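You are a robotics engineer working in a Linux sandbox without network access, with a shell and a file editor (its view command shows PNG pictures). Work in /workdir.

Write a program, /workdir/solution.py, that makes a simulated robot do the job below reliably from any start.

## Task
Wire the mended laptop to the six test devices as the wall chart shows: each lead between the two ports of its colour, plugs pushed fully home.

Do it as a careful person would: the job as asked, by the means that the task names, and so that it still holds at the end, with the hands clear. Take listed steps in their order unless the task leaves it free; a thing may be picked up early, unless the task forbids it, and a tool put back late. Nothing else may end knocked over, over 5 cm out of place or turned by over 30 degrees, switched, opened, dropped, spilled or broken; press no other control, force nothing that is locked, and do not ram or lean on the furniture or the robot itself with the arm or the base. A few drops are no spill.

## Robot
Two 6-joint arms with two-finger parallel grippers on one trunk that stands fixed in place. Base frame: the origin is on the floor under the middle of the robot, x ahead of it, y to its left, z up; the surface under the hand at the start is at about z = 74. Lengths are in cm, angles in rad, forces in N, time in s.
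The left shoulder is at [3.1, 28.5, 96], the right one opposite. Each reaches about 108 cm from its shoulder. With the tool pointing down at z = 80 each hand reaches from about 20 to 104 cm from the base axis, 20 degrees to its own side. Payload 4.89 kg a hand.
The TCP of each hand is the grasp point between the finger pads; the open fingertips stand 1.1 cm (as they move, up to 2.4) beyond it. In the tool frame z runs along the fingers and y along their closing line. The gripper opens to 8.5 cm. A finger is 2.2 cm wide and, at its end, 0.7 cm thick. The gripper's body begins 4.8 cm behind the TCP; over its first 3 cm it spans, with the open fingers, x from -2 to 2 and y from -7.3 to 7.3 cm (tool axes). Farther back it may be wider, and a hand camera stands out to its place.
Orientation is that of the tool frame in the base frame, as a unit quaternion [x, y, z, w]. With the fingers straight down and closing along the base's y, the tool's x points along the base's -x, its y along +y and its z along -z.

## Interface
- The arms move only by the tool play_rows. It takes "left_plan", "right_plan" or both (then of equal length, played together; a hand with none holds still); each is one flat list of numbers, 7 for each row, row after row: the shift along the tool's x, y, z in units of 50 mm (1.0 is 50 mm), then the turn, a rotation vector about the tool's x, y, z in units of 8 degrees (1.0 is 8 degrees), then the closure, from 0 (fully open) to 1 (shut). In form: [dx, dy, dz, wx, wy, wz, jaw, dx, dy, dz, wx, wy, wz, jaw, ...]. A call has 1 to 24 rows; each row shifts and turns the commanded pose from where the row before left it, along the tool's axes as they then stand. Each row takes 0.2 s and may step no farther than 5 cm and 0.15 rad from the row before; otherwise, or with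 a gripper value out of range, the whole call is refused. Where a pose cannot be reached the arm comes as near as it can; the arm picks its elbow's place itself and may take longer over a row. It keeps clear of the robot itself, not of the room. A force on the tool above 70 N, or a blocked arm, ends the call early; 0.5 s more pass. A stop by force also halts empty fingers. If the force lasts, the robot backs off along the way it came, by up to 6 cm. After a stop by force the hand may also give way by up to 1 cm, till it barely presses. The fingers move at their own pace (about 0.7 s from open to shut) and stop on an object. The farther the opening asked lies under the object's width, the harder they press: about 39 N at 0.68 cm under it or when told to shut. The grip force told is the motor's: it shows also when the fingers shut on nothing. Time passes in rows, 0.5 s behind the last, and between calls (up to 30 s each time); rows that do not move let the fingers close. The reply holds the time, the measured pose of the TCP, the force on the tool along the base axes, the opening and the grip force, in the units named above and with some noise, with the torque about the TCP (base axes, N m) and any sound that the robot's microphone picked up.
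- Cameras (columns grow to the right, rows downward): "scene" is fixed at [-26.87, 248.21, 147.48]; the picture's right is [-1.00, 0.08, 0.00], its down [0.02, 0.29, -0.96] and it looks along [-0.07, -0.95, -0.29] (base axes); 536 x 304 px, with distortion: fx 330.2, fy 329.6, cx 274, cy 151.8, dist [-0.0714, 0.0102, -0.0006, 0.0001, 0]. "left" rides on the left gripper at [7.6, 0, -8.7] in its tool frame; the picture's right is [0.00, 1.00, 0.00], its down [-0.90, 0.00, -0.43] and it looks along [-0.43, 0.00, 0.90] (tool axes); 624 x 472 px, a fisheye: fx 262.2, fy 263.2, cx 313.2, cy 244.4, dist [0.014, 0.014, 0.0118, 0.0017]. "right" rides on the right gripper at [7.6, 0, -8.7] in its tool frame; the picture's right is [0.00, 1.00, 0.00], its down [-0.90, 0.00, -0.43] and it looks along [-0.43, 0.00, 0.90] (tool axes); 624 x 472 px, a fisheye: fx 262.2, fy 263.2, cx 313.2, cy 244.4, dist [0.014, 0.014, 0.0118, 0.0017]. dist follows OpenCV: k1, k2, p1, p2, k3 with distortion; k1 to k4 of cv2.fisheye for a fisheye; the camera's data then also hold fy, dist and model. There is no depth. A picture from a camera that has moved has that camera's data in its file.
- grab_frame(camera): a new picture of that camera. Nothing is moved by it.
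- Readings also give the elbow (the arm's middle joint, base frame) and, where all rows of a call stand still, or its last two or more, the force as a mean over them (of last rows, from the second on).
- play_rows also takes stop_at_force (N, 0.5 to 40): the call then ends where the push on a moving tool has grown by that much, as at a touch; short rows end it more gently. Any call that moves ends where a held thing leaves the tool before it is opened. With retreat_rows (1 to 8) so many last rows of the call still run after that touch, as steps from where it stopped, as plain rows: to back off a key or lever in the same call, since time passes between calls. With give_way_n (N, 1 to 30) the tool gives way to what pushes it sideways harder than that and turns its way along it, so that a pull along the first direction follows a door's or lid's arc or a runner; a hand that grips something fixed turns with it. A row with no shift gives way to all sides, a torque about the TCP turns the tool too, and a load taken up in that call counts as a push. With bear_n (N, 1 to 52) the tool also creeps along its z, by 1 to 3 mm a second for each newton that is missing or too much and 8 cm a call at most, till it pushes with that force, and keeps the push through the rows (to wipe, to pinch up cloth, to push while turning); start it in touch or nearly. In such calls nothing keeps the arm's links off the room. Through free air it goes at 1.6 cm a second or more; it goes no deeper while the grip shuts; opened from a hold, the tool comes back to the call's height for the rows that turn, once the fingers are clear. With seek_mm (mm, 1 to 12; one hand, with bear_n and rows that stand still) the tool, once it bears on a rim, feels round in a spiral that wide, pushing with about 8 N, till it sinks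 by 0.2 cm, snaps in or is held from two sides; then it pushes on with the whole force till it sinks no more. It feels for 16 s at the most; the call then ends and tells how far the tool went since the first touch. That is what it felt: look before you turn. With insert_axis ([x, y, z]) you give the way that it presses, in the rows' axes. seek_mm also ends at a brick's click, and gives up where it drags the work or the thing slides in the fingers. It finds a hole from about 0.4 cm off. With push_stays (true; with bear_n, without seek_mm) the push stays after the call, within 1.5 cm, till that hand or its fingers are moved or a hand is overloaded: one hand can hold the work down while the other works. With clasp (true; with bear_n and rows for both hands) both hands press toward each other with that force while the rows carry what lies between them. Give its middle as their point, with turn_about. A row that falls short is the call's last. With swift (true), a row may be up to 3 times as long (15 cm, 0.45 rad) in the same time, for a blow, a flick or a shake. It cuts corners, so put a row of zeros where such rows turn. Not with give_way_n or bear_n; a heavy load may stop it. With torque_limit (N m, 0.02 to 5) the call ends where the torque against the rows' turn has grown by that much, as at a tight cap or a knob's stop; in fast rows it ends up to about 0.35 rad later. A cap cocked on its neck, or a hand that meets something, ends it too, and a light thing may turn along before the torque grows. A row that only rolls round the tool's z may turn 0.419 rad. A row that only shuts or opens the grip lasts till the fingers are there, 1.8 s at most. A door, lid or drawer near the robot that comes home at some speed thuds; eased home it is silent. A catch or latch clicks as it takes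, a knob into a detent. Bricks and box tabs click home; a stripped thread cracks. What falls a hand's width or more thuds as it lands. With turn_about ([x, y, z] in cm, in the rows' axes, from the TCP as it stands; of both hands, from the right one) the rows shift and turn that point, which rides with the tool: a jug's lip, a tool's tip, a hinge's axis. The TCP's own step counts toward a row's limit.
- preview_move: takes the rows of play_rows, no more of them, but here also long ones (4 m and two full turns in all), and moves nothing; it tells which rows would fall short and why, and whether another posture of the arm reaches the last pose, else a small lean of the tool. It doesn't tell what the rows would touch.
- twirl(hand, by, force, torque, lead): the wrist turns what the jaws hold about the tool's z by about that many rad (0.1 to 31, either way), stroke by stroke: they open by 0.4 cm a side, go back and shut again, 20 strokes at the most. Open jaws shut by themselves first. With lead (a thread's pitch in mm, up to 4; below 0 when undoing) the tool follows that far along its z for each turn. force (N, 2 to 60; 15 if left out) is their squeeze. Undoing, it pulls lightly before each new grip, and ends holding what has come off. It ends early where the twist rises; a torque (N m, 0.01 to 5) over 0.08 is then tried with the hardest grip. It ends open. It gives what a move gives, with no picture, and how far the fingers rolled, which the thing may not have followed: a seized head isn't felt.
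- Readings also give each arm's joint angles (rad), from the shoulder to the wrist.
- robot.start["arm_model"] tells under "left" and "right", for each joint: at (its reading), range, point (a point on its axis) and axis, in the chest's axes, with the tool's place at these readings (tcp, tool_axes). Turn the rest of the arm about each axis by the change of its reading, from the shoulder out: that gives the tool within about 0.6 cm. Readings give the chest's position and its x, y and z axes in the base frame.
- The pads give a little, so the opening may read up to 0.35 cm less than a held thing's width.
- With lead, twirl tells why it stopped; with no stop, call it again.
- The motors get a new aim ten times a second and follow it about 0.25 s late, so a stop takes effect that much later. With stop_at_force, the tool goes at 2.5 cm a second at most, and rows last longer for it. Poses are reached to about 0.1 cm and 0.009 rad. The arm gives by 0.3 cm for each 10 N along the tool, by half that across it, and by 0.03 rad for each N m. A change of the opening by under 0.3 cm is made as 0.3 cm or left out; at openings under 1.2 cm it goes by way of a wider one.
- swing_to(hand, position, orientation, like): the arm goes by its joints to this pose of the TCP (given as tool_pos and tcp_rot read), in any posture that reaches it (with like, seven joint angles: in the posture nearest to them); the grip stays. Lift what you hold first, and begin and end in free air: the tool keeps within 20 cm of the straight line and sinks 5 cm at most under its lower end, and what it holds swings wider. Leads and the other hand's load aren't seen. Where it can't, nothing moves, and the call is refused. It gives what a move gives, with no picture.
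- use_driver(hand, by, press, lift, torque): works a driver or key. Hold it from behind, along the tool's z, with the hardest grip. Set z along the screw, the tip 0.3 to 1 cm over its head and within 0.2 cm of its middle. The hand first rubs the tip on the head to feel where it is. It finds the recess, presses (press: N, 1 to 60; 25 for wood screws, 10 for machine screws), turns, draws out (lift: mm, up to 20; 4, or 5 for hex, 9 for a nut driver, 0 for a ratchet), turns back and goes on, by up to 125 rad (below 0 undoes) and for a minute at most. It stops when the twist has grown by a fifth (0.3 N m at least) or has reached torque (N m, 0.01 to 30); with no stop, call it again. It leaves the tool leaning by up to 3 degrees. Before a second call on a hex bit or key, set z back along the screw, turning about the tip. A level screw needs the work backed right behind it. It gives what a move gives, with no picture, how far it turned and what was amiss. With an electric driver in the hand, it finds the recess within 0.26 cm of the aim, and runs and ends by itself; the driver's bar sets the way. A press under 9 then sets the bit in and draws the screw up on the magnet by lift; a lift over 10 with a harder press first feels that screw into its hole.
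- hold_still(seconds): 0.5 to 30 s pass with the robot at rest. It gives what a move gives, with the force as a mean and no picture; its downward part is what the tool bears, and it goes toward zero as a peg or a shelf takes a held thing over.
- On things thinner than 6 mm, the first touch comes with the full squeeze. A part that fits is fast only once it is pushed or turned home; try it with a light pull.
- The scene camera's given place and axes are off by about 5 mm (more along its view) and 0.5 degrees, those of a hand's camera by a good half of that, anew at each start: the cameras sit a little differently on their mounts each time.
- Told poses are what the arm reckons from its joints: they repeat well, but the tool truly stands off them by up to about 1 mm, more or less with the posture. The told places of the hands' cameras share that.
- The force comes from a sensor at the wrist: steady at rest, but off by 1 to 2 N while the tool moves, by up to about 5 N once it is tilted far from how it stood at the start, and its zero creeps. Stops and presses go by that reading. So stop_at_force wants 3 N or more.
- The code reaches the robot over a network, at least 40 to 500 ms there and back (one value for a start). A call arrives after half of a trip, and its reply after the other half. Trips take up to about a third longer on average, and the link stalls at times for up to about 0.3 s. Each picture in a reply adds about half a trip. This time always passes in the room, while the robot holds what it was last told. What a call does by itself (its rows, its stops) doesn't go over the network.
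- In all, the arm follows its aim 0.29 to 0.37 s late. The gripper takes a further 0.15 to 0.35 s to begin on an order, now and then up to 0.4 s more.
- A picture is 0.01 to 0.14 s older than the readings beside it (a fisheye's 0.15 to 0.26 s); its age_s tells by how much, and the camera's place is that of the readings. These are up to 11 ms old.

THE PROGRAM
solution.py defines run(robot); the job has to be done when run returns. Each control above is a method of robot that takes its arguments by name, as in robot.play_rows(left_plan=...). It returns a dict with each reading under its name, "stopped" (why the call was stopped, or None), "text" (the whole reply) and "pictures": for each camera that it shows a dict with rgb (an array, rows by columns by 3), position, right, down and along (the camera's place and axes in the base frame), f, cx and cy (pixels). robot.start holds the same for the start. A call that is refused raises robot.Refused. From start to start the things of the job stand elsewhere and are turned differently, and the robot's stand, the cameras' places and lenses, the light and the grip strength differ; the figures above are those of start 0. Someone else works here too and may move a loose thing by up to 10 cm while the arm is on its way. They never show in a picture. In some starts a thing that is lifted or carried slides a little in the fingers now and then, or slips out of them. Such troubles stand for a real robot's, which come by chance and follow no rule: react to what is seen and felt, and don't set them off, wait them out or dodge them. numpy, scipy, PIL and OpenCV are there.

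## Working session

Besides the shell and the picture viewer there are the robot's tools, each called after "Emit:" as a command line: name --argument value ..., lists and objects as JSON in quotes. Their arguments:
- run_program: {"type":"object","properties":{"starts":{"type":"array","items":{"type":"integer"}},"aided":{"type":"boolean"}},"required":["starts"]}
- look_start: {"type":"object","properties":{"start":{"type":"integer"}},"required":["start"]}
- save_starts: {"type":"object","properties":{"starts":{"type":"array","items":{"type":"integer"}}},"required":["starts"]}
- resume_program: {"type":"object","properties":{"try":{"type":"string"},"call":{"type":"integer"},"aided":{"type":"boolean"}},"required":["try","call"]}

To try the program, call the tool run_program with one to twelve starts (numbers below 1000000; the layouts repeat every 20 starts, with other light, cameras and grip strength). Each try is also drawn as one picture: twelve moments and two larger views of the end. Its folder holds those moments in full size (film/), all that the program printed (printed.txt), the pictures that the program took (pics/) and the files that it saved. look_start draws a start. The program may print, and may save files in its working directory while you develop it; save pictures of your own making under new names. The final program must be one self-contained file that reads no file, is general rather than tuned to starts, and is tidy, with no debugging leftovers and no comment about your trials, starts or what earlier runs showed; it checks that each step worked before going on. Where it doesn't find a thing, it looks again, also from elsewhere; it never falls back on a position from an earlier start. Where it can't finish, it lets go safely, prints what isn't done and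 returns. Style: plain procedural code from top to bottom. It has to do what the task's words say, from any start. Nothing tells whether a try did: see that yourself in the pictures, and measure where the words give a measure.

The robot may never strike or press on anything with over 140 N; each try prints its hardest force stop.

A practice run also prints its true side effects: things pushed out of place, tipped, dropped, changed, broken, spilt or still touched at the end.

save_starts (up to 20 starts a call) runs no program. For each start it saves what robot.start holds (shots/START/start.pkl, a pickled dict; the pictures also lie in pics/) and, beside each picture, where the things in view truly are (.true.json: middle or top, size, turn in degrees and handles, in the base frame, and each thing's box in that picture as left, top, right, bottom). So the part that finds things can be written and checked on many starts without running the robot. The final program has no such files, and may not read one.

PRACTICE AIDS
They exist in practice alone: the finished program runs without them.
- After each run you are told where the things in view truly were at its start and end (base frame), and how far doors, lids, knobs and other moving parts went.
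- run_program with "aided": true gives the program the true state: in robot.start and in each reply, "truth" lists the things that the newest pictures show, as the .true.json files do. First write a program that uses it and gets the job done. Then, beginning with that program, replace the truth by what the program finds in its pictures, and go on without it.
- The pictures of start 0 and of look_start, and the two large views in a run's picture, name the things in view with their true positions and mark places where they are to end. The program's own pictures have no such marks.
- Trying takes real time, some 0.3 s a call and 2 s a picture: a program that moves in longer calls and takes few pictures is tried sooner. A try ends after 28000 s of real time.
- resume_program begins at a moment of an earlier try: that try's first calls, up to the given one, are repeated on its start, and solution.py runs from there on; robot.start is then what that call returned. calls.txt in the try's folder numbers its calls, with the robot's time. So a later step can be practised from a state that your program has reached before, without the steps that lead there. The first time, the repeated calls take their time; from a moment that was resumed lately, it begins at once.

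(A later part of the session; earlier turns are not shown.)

View /workdir/v/m0.png

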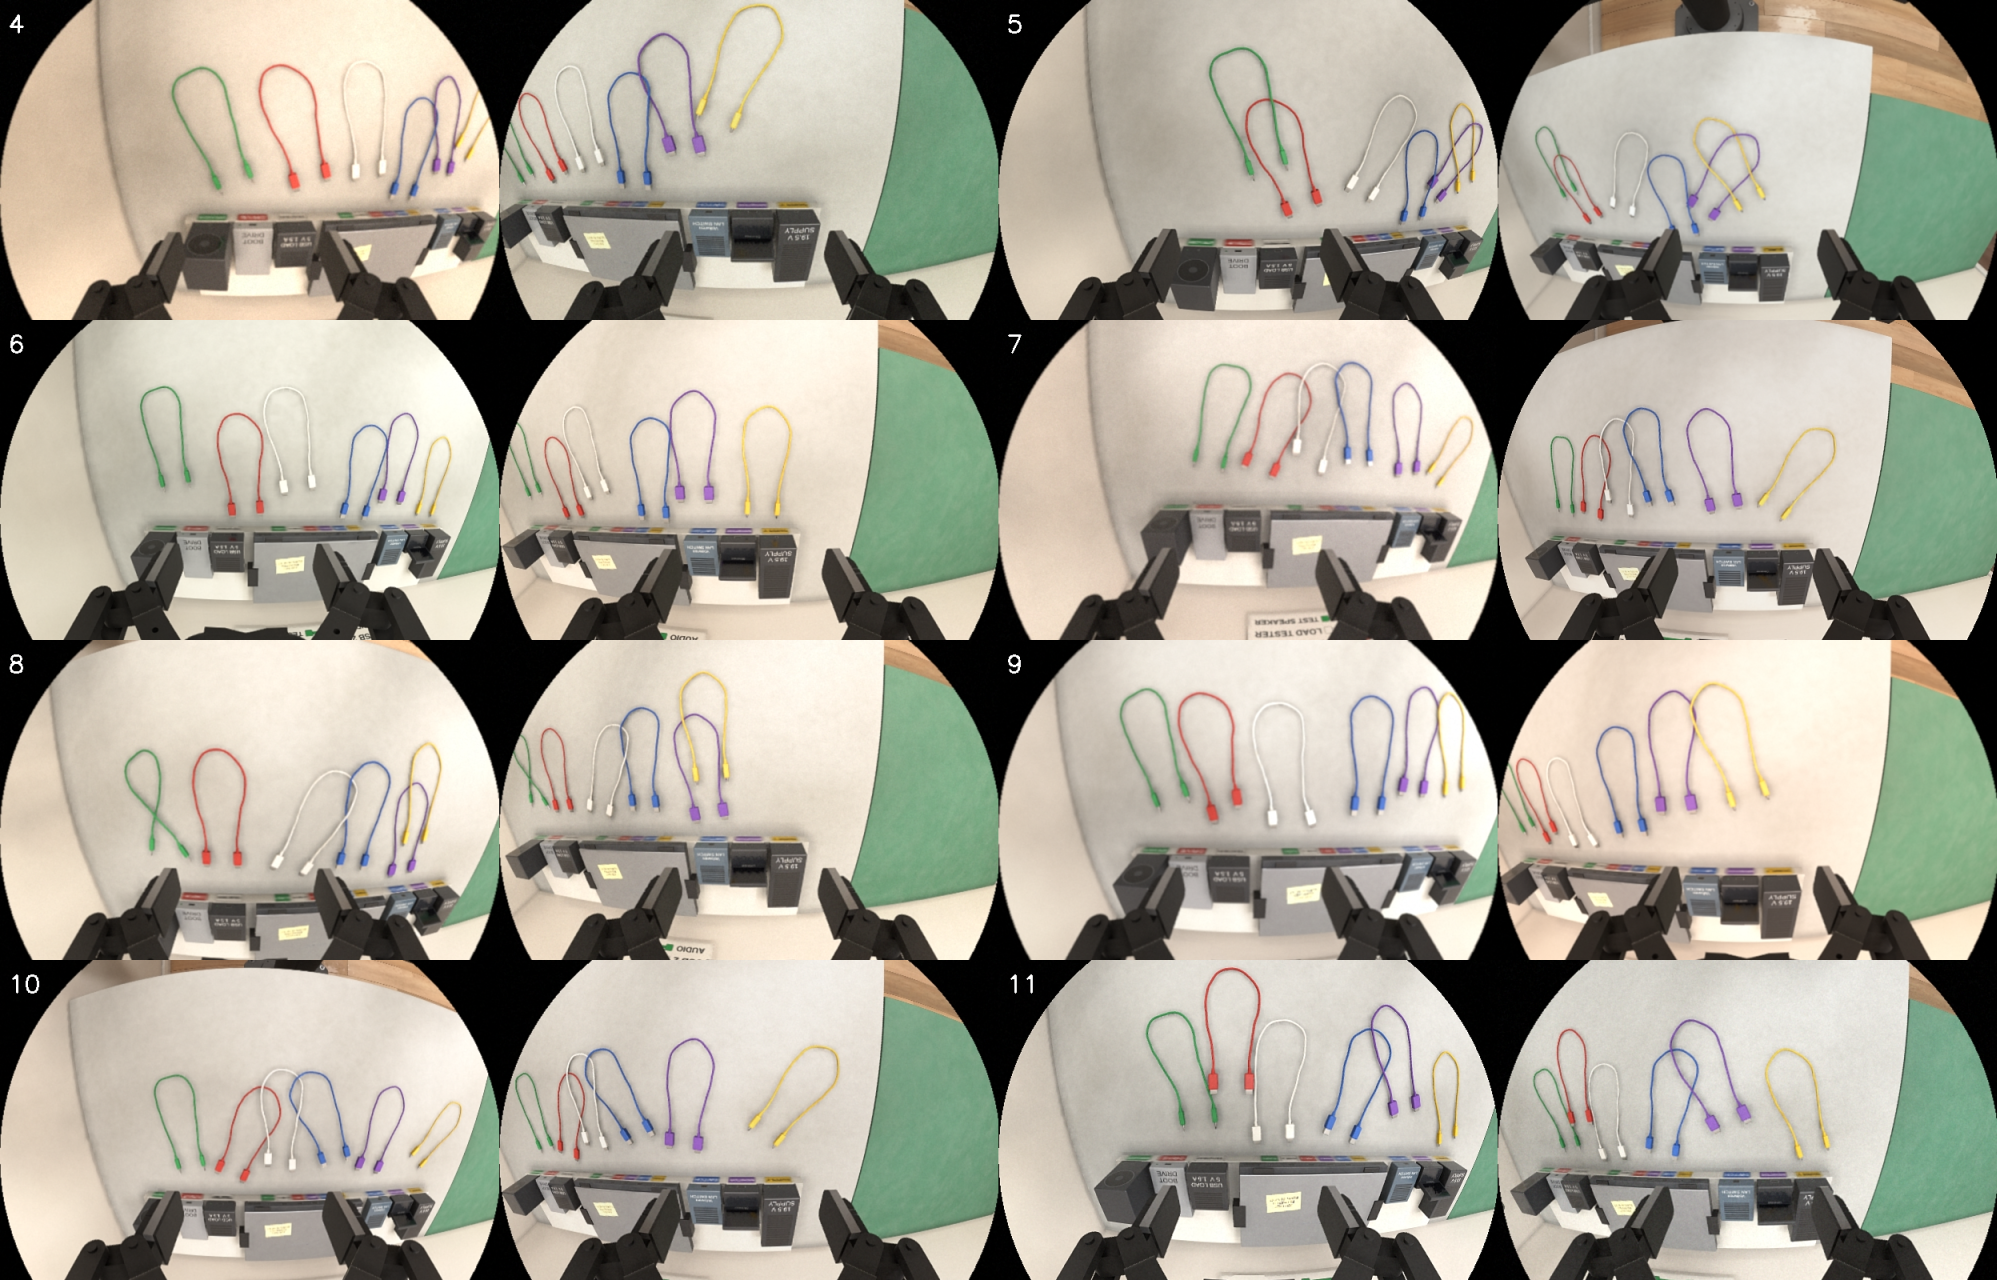

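View /workdir/v/m1.png

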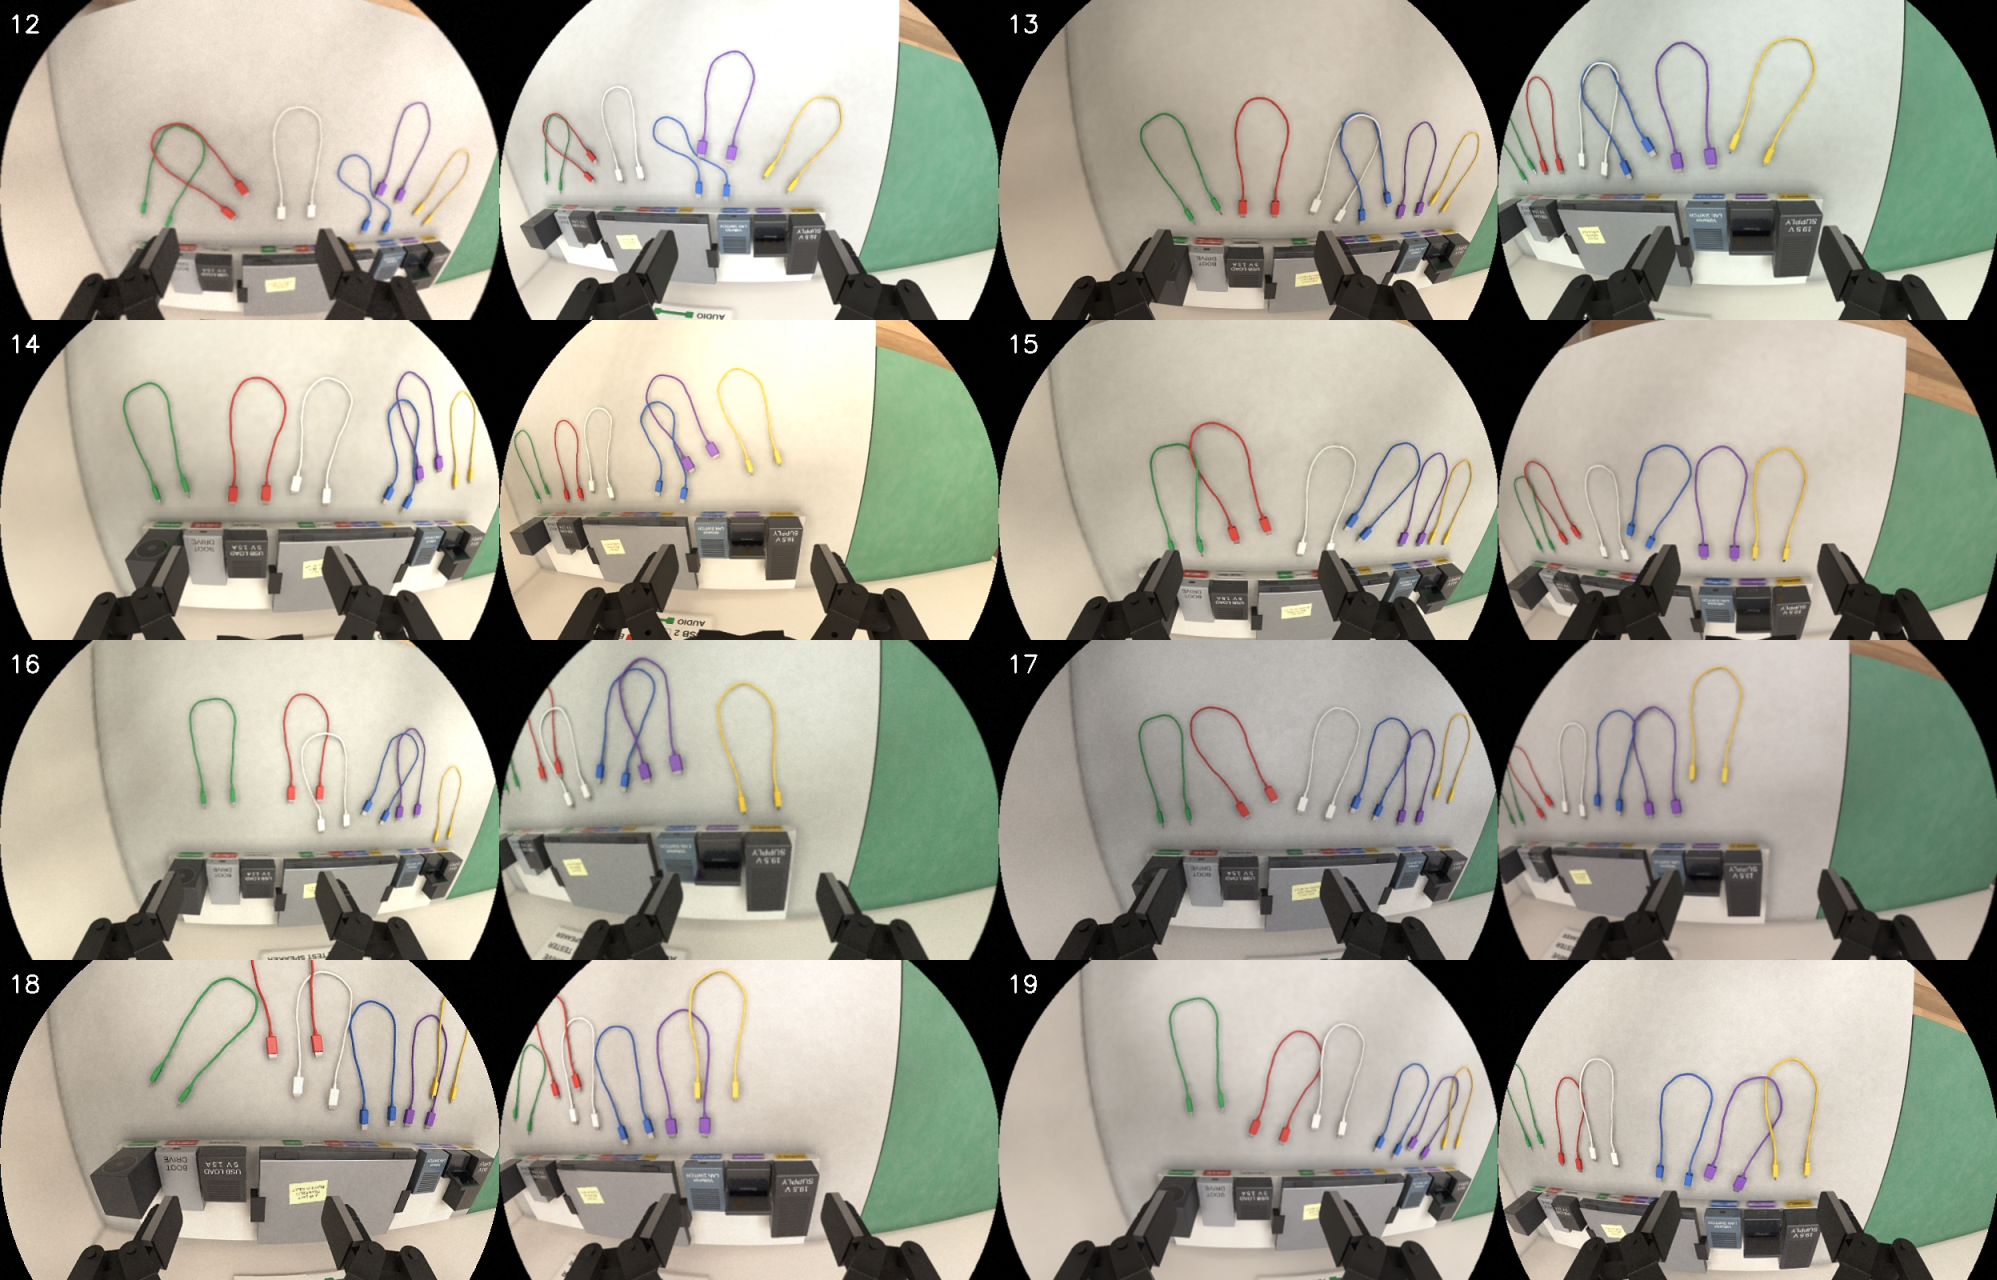

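```bash
cd /workdir; cat > lib.py <<'EOF'
import math, pickle, time
import numpy as np, cv2
from scipy.spatial.transform import Rotation as Rot

DOWN = np.array([[-1.,0,0],[0,1,0],[0,0,-1]])
def rz(a): return Rot.from_euler('z',a,degrees=True).as_matrix()
def ry(a): return Rot.from_euler('y',a,degrees=True).as_matrix()
def rx(a): return Rot.from_euler('x',a,degrees=True).as_matrix()
S={}
def note(r):
    if 'left_tool_pos' in r: S['r']=r
    return r
def pose(h):
    r=S['r']; return np.array(r[h+'_tool_pos'],float), Rot.from_quat(r[h+'_tcp_rot']).as_matrix()
def rows_to(p0,R0,p1,R1,jaw,step=4.0,astep=0.13,nmin=1):
    rv=Rot.from_matrix(R0.T@R1).as_rotvec()
    n=max(nmin,int(math.ceil(np.linalg.norm(p1-p0)/step)),int(math.ceil(np.linalg.norm(rv)/astep)))
    rows=[];R=R0
    for i in range(n):
        d=R.T@((p1-p0)/n)/5.0
        rows.append(list(d)+list(rv/n/math.radians(8))+[jaw])
        R=R@Rot.from_rotvec(rv/n).as_matrix()
    return rows
JAW={'left':0.,'right':0.}
def play(robot,h,rows,**k):
    for i in range(0,len(rows),24):
        r=note(robot.play_rows(**{h+'_plan':[float(v) for row in rows[i:i+24] for v in row]},**k))
        if r['stopped']: break
    return r
def move(robot,h,p,R,jaw=None,step=4.0,**k):
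    if jaw is not None: JAW[h]=jaw
    p0,R0=pose(h)
    return play(robot,h,rows_to(p0,R0,np.array(p,float),R,JAW[h],step),**k)
def snap(robot,h,name):
    r=robot.grab_frame(camera=h); note(r)
    pic=r['pictures'][h]
    pickle.dump({'pic':pic,'truth':r.get('truth'),'r':{k:v for k,v in S['r'].items() if k not in('pictures',)}},open(name+'.pkl','wb'))
    cv2.imwrite(name+'.png',pic['rgb'][...,::-1])
    return pic
EOF
cat > ex1.py <<'EOF'
def run(robot):
    note(robot.start)
    print(robot.start.get('truth'))
    r=move(robot,'left',[62,16,95],DOWN@ry(0))
    print(r['text'], r.keys(), r['pictures'].keys())
    r=robot.grab_frame(camera='left'); print(r['text'], r.keys())
    move(robot,'left',[66,20,92],ry(-50)@DOWN)
    snap(robot,'left','chart_l')
    move(robot,'right',[66,-12,100],ry(-60)@DOWN)
    snap(robot,'right','chart_r')
    move(robot,'left',[60,40,95],ry(-30)@DOWN)
    for i,y in enumerate([-42,-34,-26,-16,-8,0]):
        r=move(robot,'right',[68,y,83],ry(-35)@DOWN)
        print(pose('right')[0],r['stopped'])
        snap(robot,'right','r%d'%i)
    move(robot,'right',[60,-40,95],ry(-30)@DOWN)
    for i,y in enumerate([28,20,12,2,-6]):
        r=move(robot,'left',[68,y,83],ry(-35)@DOWN)
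        print(pose('left')[0],r['stopped'])
        snap(robot,'left','l%d'%i)
    print(r.get('truth'))
EOF
cat lib.py ex1.py > solution.py
```

```text
(no output)
```

Emit:
run_program --starts '[0]' --aided true

```text
start 0: the program ran to its end; ended at 42 s after 30 calls; force stops 0; side effects: none; picture: runs/002_start0/film.png
truly, at the start (base frame, cm): yellow lead middle [49.7, 21.4, 74.3]; yellow plug middle [62.5, 23.6, 74.5], turned -65.0 degrees; yellow plug middle [59.8, 29.6, 74.5], turned -65.0 degrees; blue lead middle [52.5, 0.0, 74.4]; blue plug middle [65.3, -3.2, 74.7], turned -94.0 degrees; blue plug middle [65.2, 3.0, 74.6], turned -87.0 degrees; purple lead middle [49.3, 11.3, 74.4]; purple plug middle [61.2, 8.3, 74.5], turned -87.0 degrees; purple plug middle [62.5, 14.3, 74.5], turned -83.0 degrees; red lead middle [47.0, -25.2, 74.3]; red plug middle [60.0, -24.5, 74.5], turned -101.0 degrees; red plug middle [58.7, -30.9, 74.5], turned -101.0 degrees; white lead middle [55.3, -6.3, 74.3]; white plug middle [67.7, -10.3, 74.5], turned -120.0 degrees; white plug middle [64.1, -15.8, 74.5], turned -121.0 degrees; green lead middle [49.2, -43.4, 74.3]
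truly, at the end (base frame, cm): yellow lead middle [49.7, 21.4, 74.3]; blue lead middle [52.5, 0.0, 74.4]; blue plug middle [65.3, -3.2, 74.7], turned -94.0 degrees; blue plug middle [65.2, 3.0, 74.6], turned -87.0 degrees; purple lead middle [49.3, 11.3, 74.4]; purple plug middle [61.2, 8.3, 74.5], turned -87.0 degrees; purple plug middle [62.5, 14.3, 74.5], turned -83.0 degrees; red lead middle [47.0, -25.2, 74.3]; red plug middle [60.0, -24.5, 74.5], turned -101.0 degrees; red plug middle [58.7, -30.9, 74.5], turned -101.0 degrees; white lead middle [55.3, -6.3, 74.3]; white plug middle [67.7, -10.3, 74.5], turned -120.0 degrees; white plug middle [64.1, -15.8, 74.5], turned -121.0 degrees; green lead middle [49.2, -43.4, 74.3]; green plug middle [62.3, -41.5, 74.5], turned -96.0 degrees; green plug middle [61.6, -48.1, 74.5], turned -96.0 degrees
t_force', 'right_torque', 'right_finger_gap', 'right_finger_force', 'right_joint angles', 'right_elbow', "left joints allow a turn about the tool's z of", 'chest position', 'chest axes', 'truth', 'pictures']) dict_keys([])
taken dict_keys(['stopped', 'text', 'taken', 'truth', 'pictures'])
[ 68.11 -42.02  83.  ] None
[ 67.99 -34.02  82.98] None
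[ 68.06 -25.97  82.95] None
[ 68.02 -16.01  83.03] None
[68.   -8.   83.03] None
[6.797e+01 2.000e-02 8.299e+01] None
[68.   28.   82.99] None
[68.02 20.02 83.01] None
[68.03 11.94 82.97] None
[67.9   2.06 83.07] None
[67.95 -5.98 82.97] None
[{'name': 'yellow lead', 'centre': [49.7, 21.4, 74.3], 'corners': [[42.1, 21.5, 74.2], [44.3, 15.7, 74.2], [60.5, 22.7, 74.5], [57.8, 28.7, 74.5]], 'top_z': 74.6}, {'name': 'yellow plug', 'centre': [62.5, 23.6, 74.5], 'size': [1.1, 1.1, 4.8], 'yaw': -65.0, 'tilt': 90, 'foot_top_z': [74.0, 75.1]}, {'name': 'blue lead', 'centre': [52.5, 0.0, 74.4], 'corners': [[45.4, 3.6, 74.2], [45.0, -2.8, 74.5], [63.0, -3.1, 74.7], [62.9, 2.9, 74.6]], 'top_z': 74.8}, {'name': 'blue plug', 'centre': [65.3, -3.2, 74.7], 'size': [1.5, 1.3, 5.0], 'yaw': -94.0, 'tilt': 90, 'foot_top_z': [74.0, 75.3]}, {'name': 'blue plug', 'centre': [65.2, 3.0, 74.6], 'size': [1.5, 1.3, 5.0], 'yaw': -87.0, 'tilt': 90, 'foot_top_z': [74.0, 75.3]}, {'name': 'purple lead', 'centre': [49.3, 11.3, 74.4], 'corners': [[41.9, 8.7, 74.2], [59.0, 8.2, 74.5], [60.4, 14.0, 74.6], [41.5, 14.0, 74.4]], 'top_z': 74.6}, {'name': 'purple plug', 'centre': [61.2, 8.3, 74.5], 'size': [2.1, 1.1, 4.8], 'yaw': -87.0, 'tilt': 90, 'foot_top_z': [74.0, 75.1]}, {'name': 'purple plug', 'centre': [62.5, 14.3, 74.5], 'size': [2.1, 1.1, 4.8], 'yaw': -83.0, 'tilt': 90, 'foot_top_z': [74.0, 75.1]}, {'name': 'red lead', 'centre': [47.0, -25.2, 74.3], 'corners': [[38.9, -26.4, 74.2], [56.6, -30.5, 74.5], [57.9, -24.0, 74.5], [40.2, -21.2, 74.2]], 'top_z': 74.5}, {'name': 'white lead', 'centre': [55.3, -6.3, 74.3], 'corners': [[47.4, -4.4, 74.2], [62.2, -14.7, 74.5], [65.8, -9.2, 74.5], [51.3, 0.6, 74.2]], 'top_z': 74.5}, {'name': 'white plug', 'centre': [67.7, -10.3, 74.5], 'size': [1.7, 1.0, 4.8], 'yaw':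 -120.0, 'tilt': 90, 'foot_top_z': [74.0, 75.0]}, {'name': 'white plug', 'centre': [64.1, -15.8, 74.5], 'size': [1.7, 1.0, 4.8], 'yaw': -121.0, 'tilt': 90, 'foot_top_z': [74.0, 75.0]}, {'name': 'green lead', 'centre': [49.2, -43.4, 74.3], 'corners': [[41.4, -46.0, 74.2], [59.2, -47.8, 74.5], [60.0, -41.3, 74.5], [42.2, -39.3, 74.2]], 'top_z': 74.5}]
```

```bash
cd /workdir; ls runs runs/002_start0 runs/002_start0/*/ ; cut -c1-900 runs/002_start0/printed.txt | sed -n 2,32p; cat runs/002_start0/calls.txt | cut -c1-200 | head -12
```

```text
runs:
002_start0

runs/002_start0:
calls.txt
chart_l.pkl
chart_l.png
chart_r.pkl
chart_r.png
film
film.png
l0.pkl
l0.png
l1.pkl
l1.png
l2.pkl
l2.png
l3.pkl
l3.png
l4.pkl
l4.png
pics
printed.txt
r0.pkl
r0.png
r1.pkl
r1.png
r2.pkl
r2.png
r3.pkl
r3.png
r4.pkl
r4.png
r5.pkl
r5.png
solution.py

runs/002_start0/film/:
00_0s.png
01_8s.png
02_8s.png
03_14s.png
04_19s.png
05_19s.png
06_26s.png
07_26s.png
08_32s.png
09_37s.png
10_37s.png
11_42s.png

runs/002_start0/pics/:
000_left.json
000_left.png
000_right.json
000_right.png
000_scene.json
000_scene.png
002_left.json
002_left.png
004_left.json
004_left.png
007_right.json
007_right.png
011_right.json
011_right.png
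013_right.json
013_right.png
015_right.json
015_right.png
018_right.json
018_right.png
020_right.json
020_right.png
023_right.json
023_right.png
027_left.json
027_left.png
029_left.json
029_left.png
031_left.json
031_left.png
034_left.json
034_left.png
036_left.json
036_left.png
t: 1.2
left_tool_pos: [61.96, 16.04, 94.94]
left_tcp_rot: [0.0, 1.0, 0.0, -0.001]
left_ft_force: [-0.3, -0.2, 0.8]
left_torque: [0.02, -0.02, 0.02]
left_finger_gap: 8.53
left_finger_force: 0.0
left_joint angles: [0.215, 0.354, 0.0, 1.656, 2.009, 1.571, 0.215]
left_elbow: [20.29, 38.17, 135.79]
right_tool_pos: [51.62, -21.84, 106.35]
right_tcp_rot: [0.0, 1.0, 0.0, 0.0]
right_ft_force: [-0.3, 0.0, 0.6]
right_torque: [0.0, -0.02, -0.01]
right_finger_gap: 8.53
right_finger_force: 0.0
right_joint angles: [0.143, -0.009, 0.0, 1.784, 1.777, 1.571, 0.145]
right_elbow: [5.49, -41.39, 138.5]
left joints allow a turn about the tool's z of: [3.142, -2.793]
chest position: [0.01, 0.01, 96.0]
chest axes: [[1.0, 0.0, 0.0001], [0.0, 1.0, 0.0], [-0.0001, 0.0, 1.0]] dict_keys(['stopped', 'text', 't', 'left_tool_pos', 'left_tcp_rot', 'left_ft_force', 'left_torque', 'left_finger_gap', 'left_finger_force', 'left_joint angles', 'left_elbow', 'right_tool_pos', 'right_tcp_rot', 'right_ft_force', 'right_torque', 'right_finger_gap', 'right_finger_force', 'right_joint angles', 'right_elbow', "left joints allow a turn about the tool's z of", 'chest position', 'chest axes', 'truth', 'pictures']) dict_keys([])
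taken dict_keys(['stopped', 'text', 'taken', 'truth', 'pictures'])
[ 68.11 -42.02  83.  ] None
[ 67.99 -34.02  82.98] None
[ 68.06 -25.97  82.95] None
[ 68.02 -16.01  83.03] None
[68.   -8.   83.03] None
[6.797e+01 2.000e-02 8.299e+01] None
[68.   28.   82.99] None
[68.02 20.02 83.01] None
[68.03 11.94 82.97] None
[67.9   2.06 83.07] None
1 1.2 s play_rows
2 1.6 s grab_frame
3 4.3 s play_rows
4 4.7 s grab_frame
5 7.8 s play_rows
6 8.3 s grab_frame
7 10.8 s play_rows
8 13.7 s play_rows
9 14.1 s grab_frame
10 16.0 s play_rows
11 16.5 s grab_frame
12 18.3 s play_rows
```

```bash
cd /workdir; cat > mont.py <<'EOF'
import sys,cv2,numpy as np
out=sys.argv[1]; cols=int(sys.argv[2]); sc=float(sys.argv[3]); fs=sys.argv[4:]
crop=None
if fs[0].startswith('crop='): crop=[int(v) for v in fs[0][5:].split(',')]; fs=fs[1:]
ims=[]
for f in fs:
    im=cv2.imread(f)
    if crop: im=im[crop[1]:crop[3],crop[0]:crop[2]]
    im=cv2.resize(im,None,fx=sc,fy=sc,interpolation=cv2.INTER_CUBIC if sc>1 else cv2.INTER_AREA)
    cv2.putText(im,f.split('/')[-1][:-4],(4,14),0,0.5,(0,255,255),1)
    ims.append(im)
H=max(i.shape[0] for i in ims);W=max(i.shape[1] for i in ims)
ims=[cv2.copyMakeBorder(i,0,H-i.shape[0],0,W-i.shape[1],0) for i in ims]
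while len(ims)%cols: ims.append(np.zeros_like(ims[0]))
cv2.imwrite(out,np.vstack([np.hstack(ims[i:i+cols]) for i in range(0,len(ims),cols)]))
EOF
D=runs/002_start0; python3 mont.py v/a.png 3 1 $D/chart_l.png $D/chart_r.png $D/r0.png $D/r2.png $D/r4.png $D/l1.png
```

```text
(no output)
```

View /workdir/v/a.png

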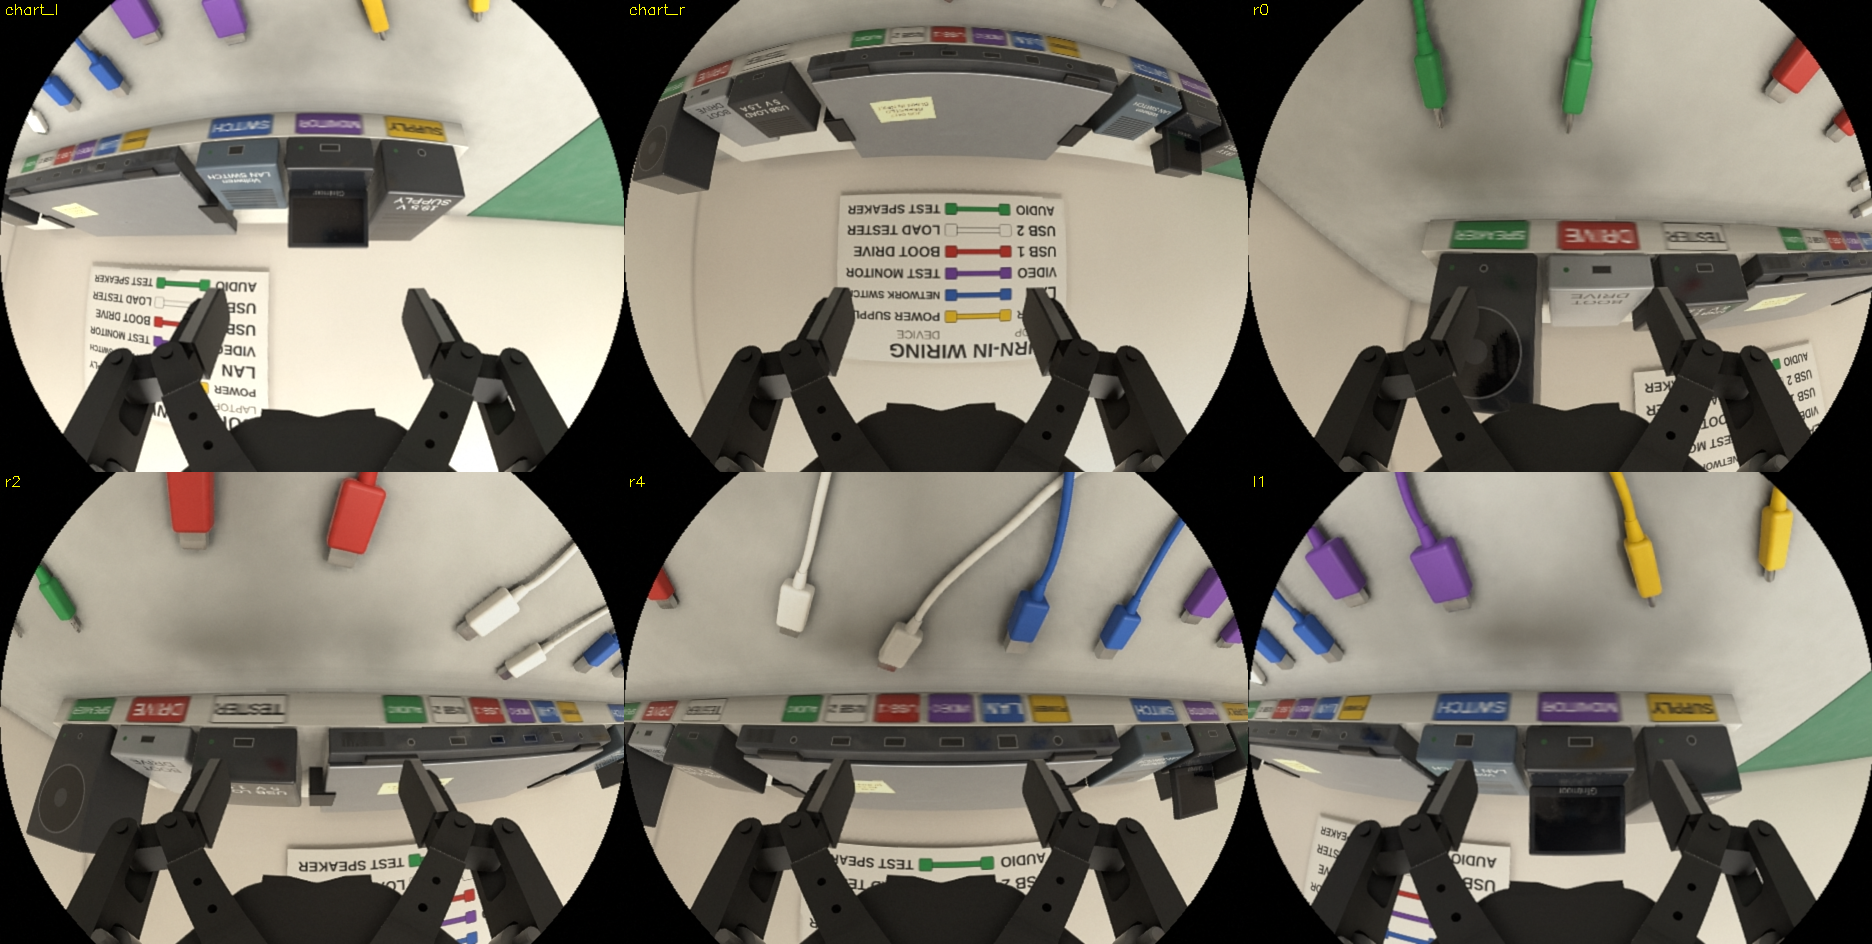

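```bash
cd /workdir; cat > cam.py <<'EOF'
import numpy as np, cv2, pickle
def axes(pic): return np.array([pic['right'],pic['down'],pic['along']],float)
def project(pic,P):
    P=np.asarray(P,float); q=(P-np.asarray(pic['position']))@axes(pic).T
    r=np.hypot(q[...,0],q[...,1])+1e-12; t=np.arctan2(r,q[...,2]); k=pic['dist']; t2=t*t
    d=t*(1+t2*(k[0]+t2*(k[1]+t2*(k[2]+t2*k[3]))))
    return np.stack([pic['cx']+pic['f']*d*q[...,0]/r,pic['cy']+pic['fy']*d*q[...,1]/r],-1)
def ray(pic,uv):
    uv=np.asarray(uv,float); x=(uv[...,0]-pic['cx'])/pic['f']; y=(uv[...,1]-pic['cy'])/pic['fy']
    d=np.hypot(x,y)+1e-12; t=d.copy(); k=pic['dist']
    for _ in range(12):
        t2=t*t; t=d/(1+t2*(k[0]+t2*(k[1]+t2*(k[2]+t2*k[3]))))
    q=np.stack([np.sin(t)*x/d,np.sin(t)*y/d,np.cos(t)],-1)
    return q@axes(pic)
def tri(obs):
    A=np.zeros((3,3));b=np.zeros(3)
    for pic,uv in obs:
        d=ray(pic,uv);M=np.eye(3)-np.outer(d,d);A+=M;b+=M@np.asarray(pic['position'])
    X=np.linalg.solve(A,b)
    return X,[project(p,X)-np.array(uv) for p,uv in obs]
def rect(pic,o,u,v,nu,nv,res):
    a,b=np.meshgrid(np.arange(nu)*res,np.arange(nv)*res)
    P=np.asarray(o,float)+a[...,None]*np.asarray(u,float)+b[...,None]*np.asarray(v,float)
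    uv=project(pic,P).astype(np.float32)
    return cv2.remap(pic['rgb'],uv[...,0],uv[...,1],cv2.INTER_CUBIC)
def load(f): return pickle.load(open(f,'rb'))['pic']
EOF
python3 -c "
from cam import *
D='runs/002_start0/'
P={n:load(D+n+'.pkl') for n in ['r0','r1','r2','r3','r4','r5','l0','l1','l2','l3','l4','chart_l','chart_r']}
print(P['r4']['position'],P['r4']['along'])
print(tri([(P['r0'],(456.5,267.5)),(P['r2'],(243,742-472))]))
print(tri([(P['r2'],(411,742-472)),(P['r4'],(793-624,739-472))]))
print(tri([(P['r4'],(1167-624,736-472)),(P['l1'],(1464-1248,740-472))]))
print(tri([(P['r0'],(1555-1248,219)),(P['r2'],(134,697-472))]))
"
D=runs/002_start0; python3 mont.py v/a.png 1 3 crop=60,200,580,310 $D/r0.png $D/r3.png $D/r4.png $D/r5.png $D/l1.png
```

```text
[56.68 -8.01 85.74] [ 0.8711  0.0047 -0.491 ]
(array([ 73.40482043, -30.99076168,  78.33093056]), [array([ 0.02561784, -0.28874408]), array([-0.019401  ,  0.31291251])])
(array([ 73.30493688, -18.95768882,  78.3537459 ]), [array([ 0.02124677, -0.64019143]), array([-0.05176487,  0.61144572])])
(array([73.28667776, 13.05808225, 78.43510534]), [array([ 0.00768462, -0.68967688]), array([-0.01582571,  0.91811246])])
(array([ 73.5463828 , -42.44541026,  74.06872273]), [array([0.04393757, 0.16017797]), array([-0.04360998, -0.11843582])])
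```

View /workdir/v/a.png

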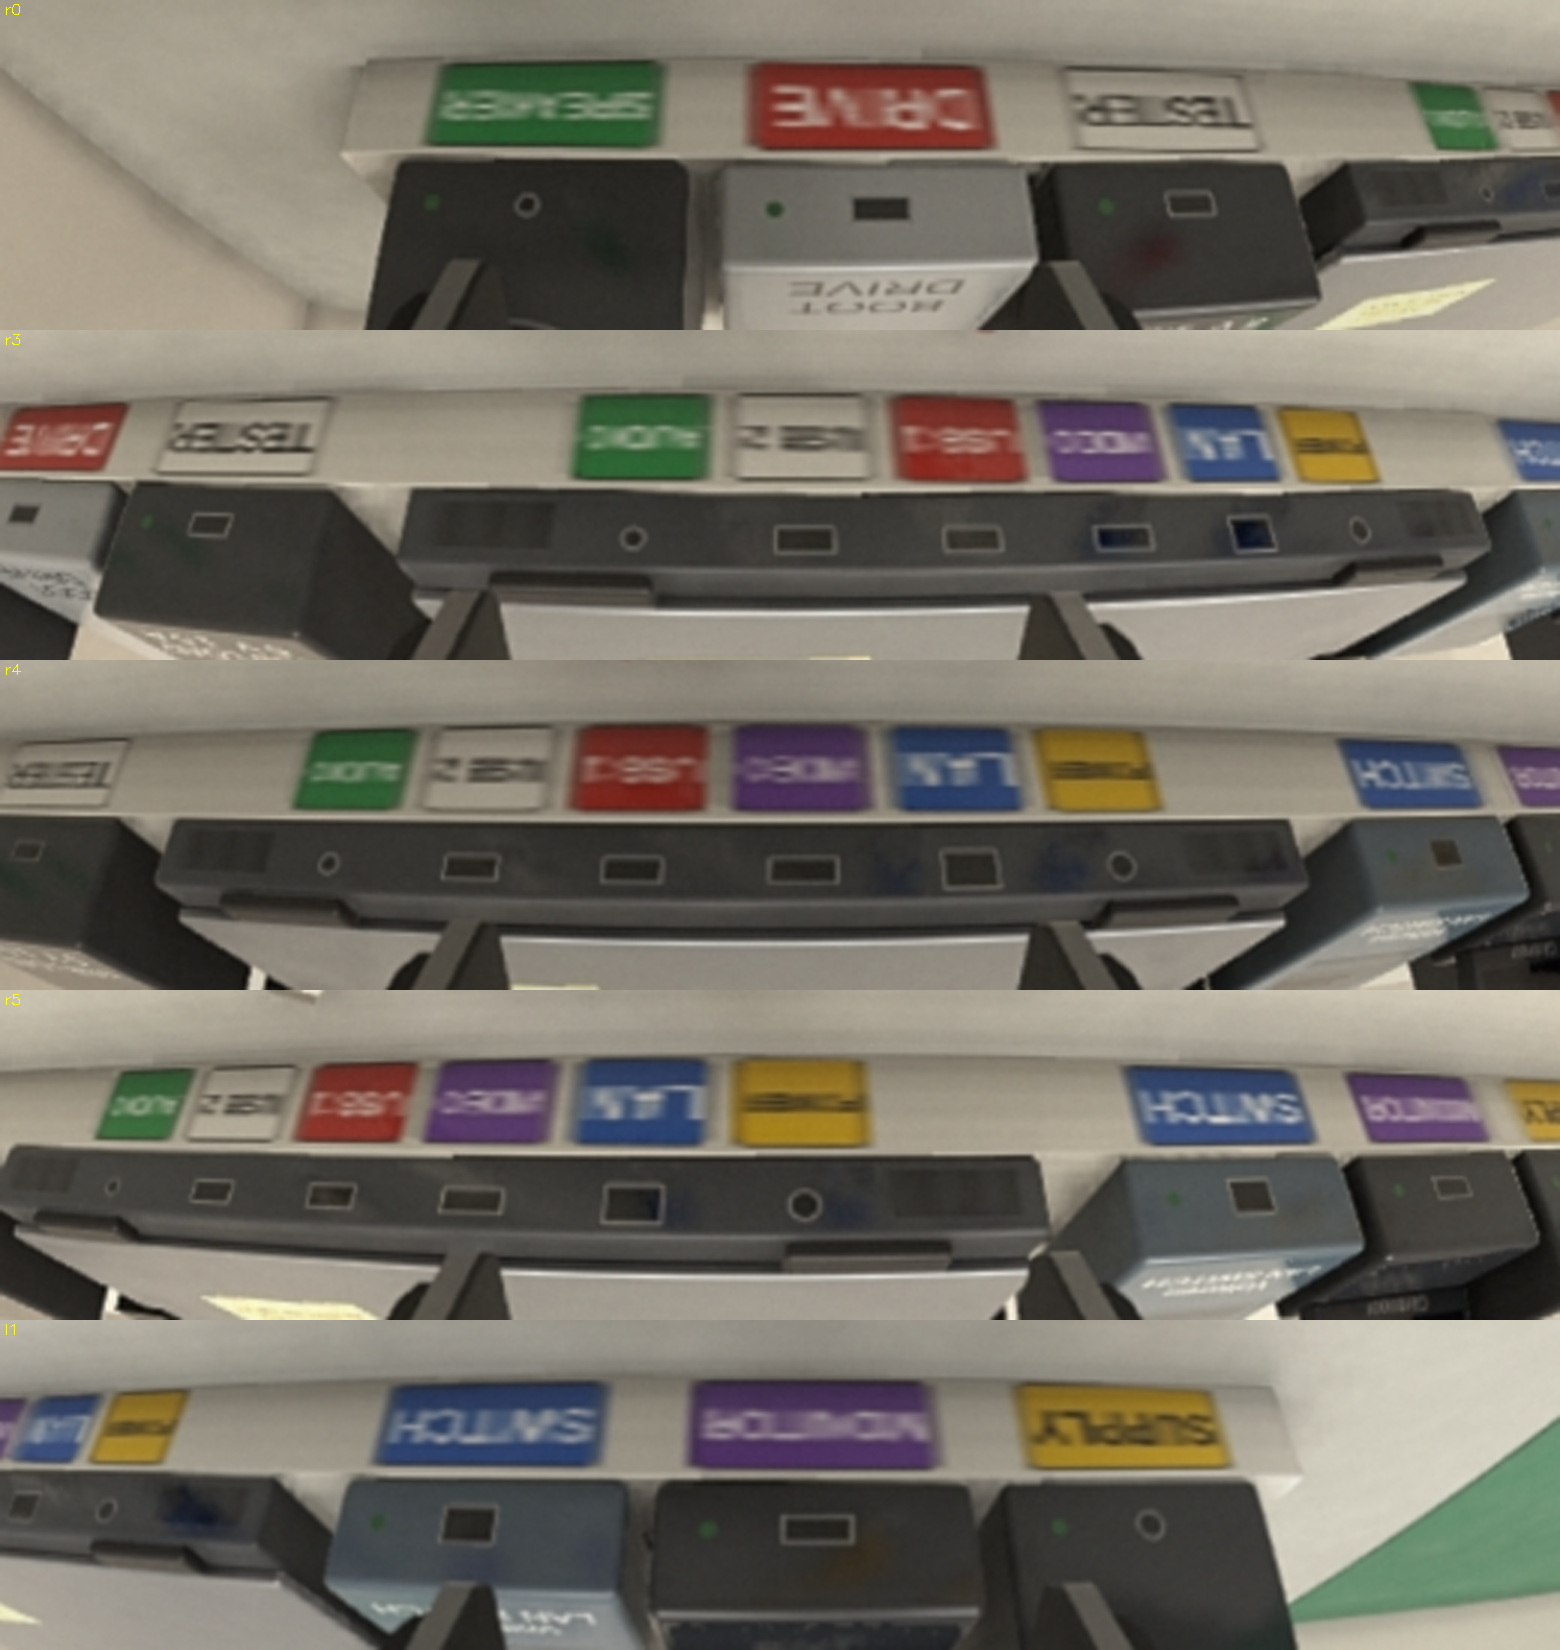

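```bash
cd /workdir; python3 -c "
from cam import *
D='runs/002_start0/'
rows=[]
for n,y0 in [('r0',-58),('r3',-30),('r5',-14),('l1',6)]:
    p=load(D+n+'.pkl')
    res=0.02
    im=rect(p,[73.33,y0+30,81],[0,-1,0],[0,0,-1],1500,360,res)[...,::-1].copy()
    for k in range(0,31,2):
        cv2.line(im,(int(k/res),0),(int(k/res),8),(0,255,255),1); cv2.putText(im,str(y0+30-k),(int(k/res)-8,22),0,0.4,(0,255,255),1)
    for k in range(8):
        cv2.line(im,(0,int(k/res)),(8,int(k/res)),(0,255,255),1); cv2.putText(im,str(81-k),(10,int(k/res)+4),0,0.4,(0,255,255),1)
    rows.append(im)
cv2.imwrite('v/a.png',np.vstack(rows))
"

```

```text
(no output)
```

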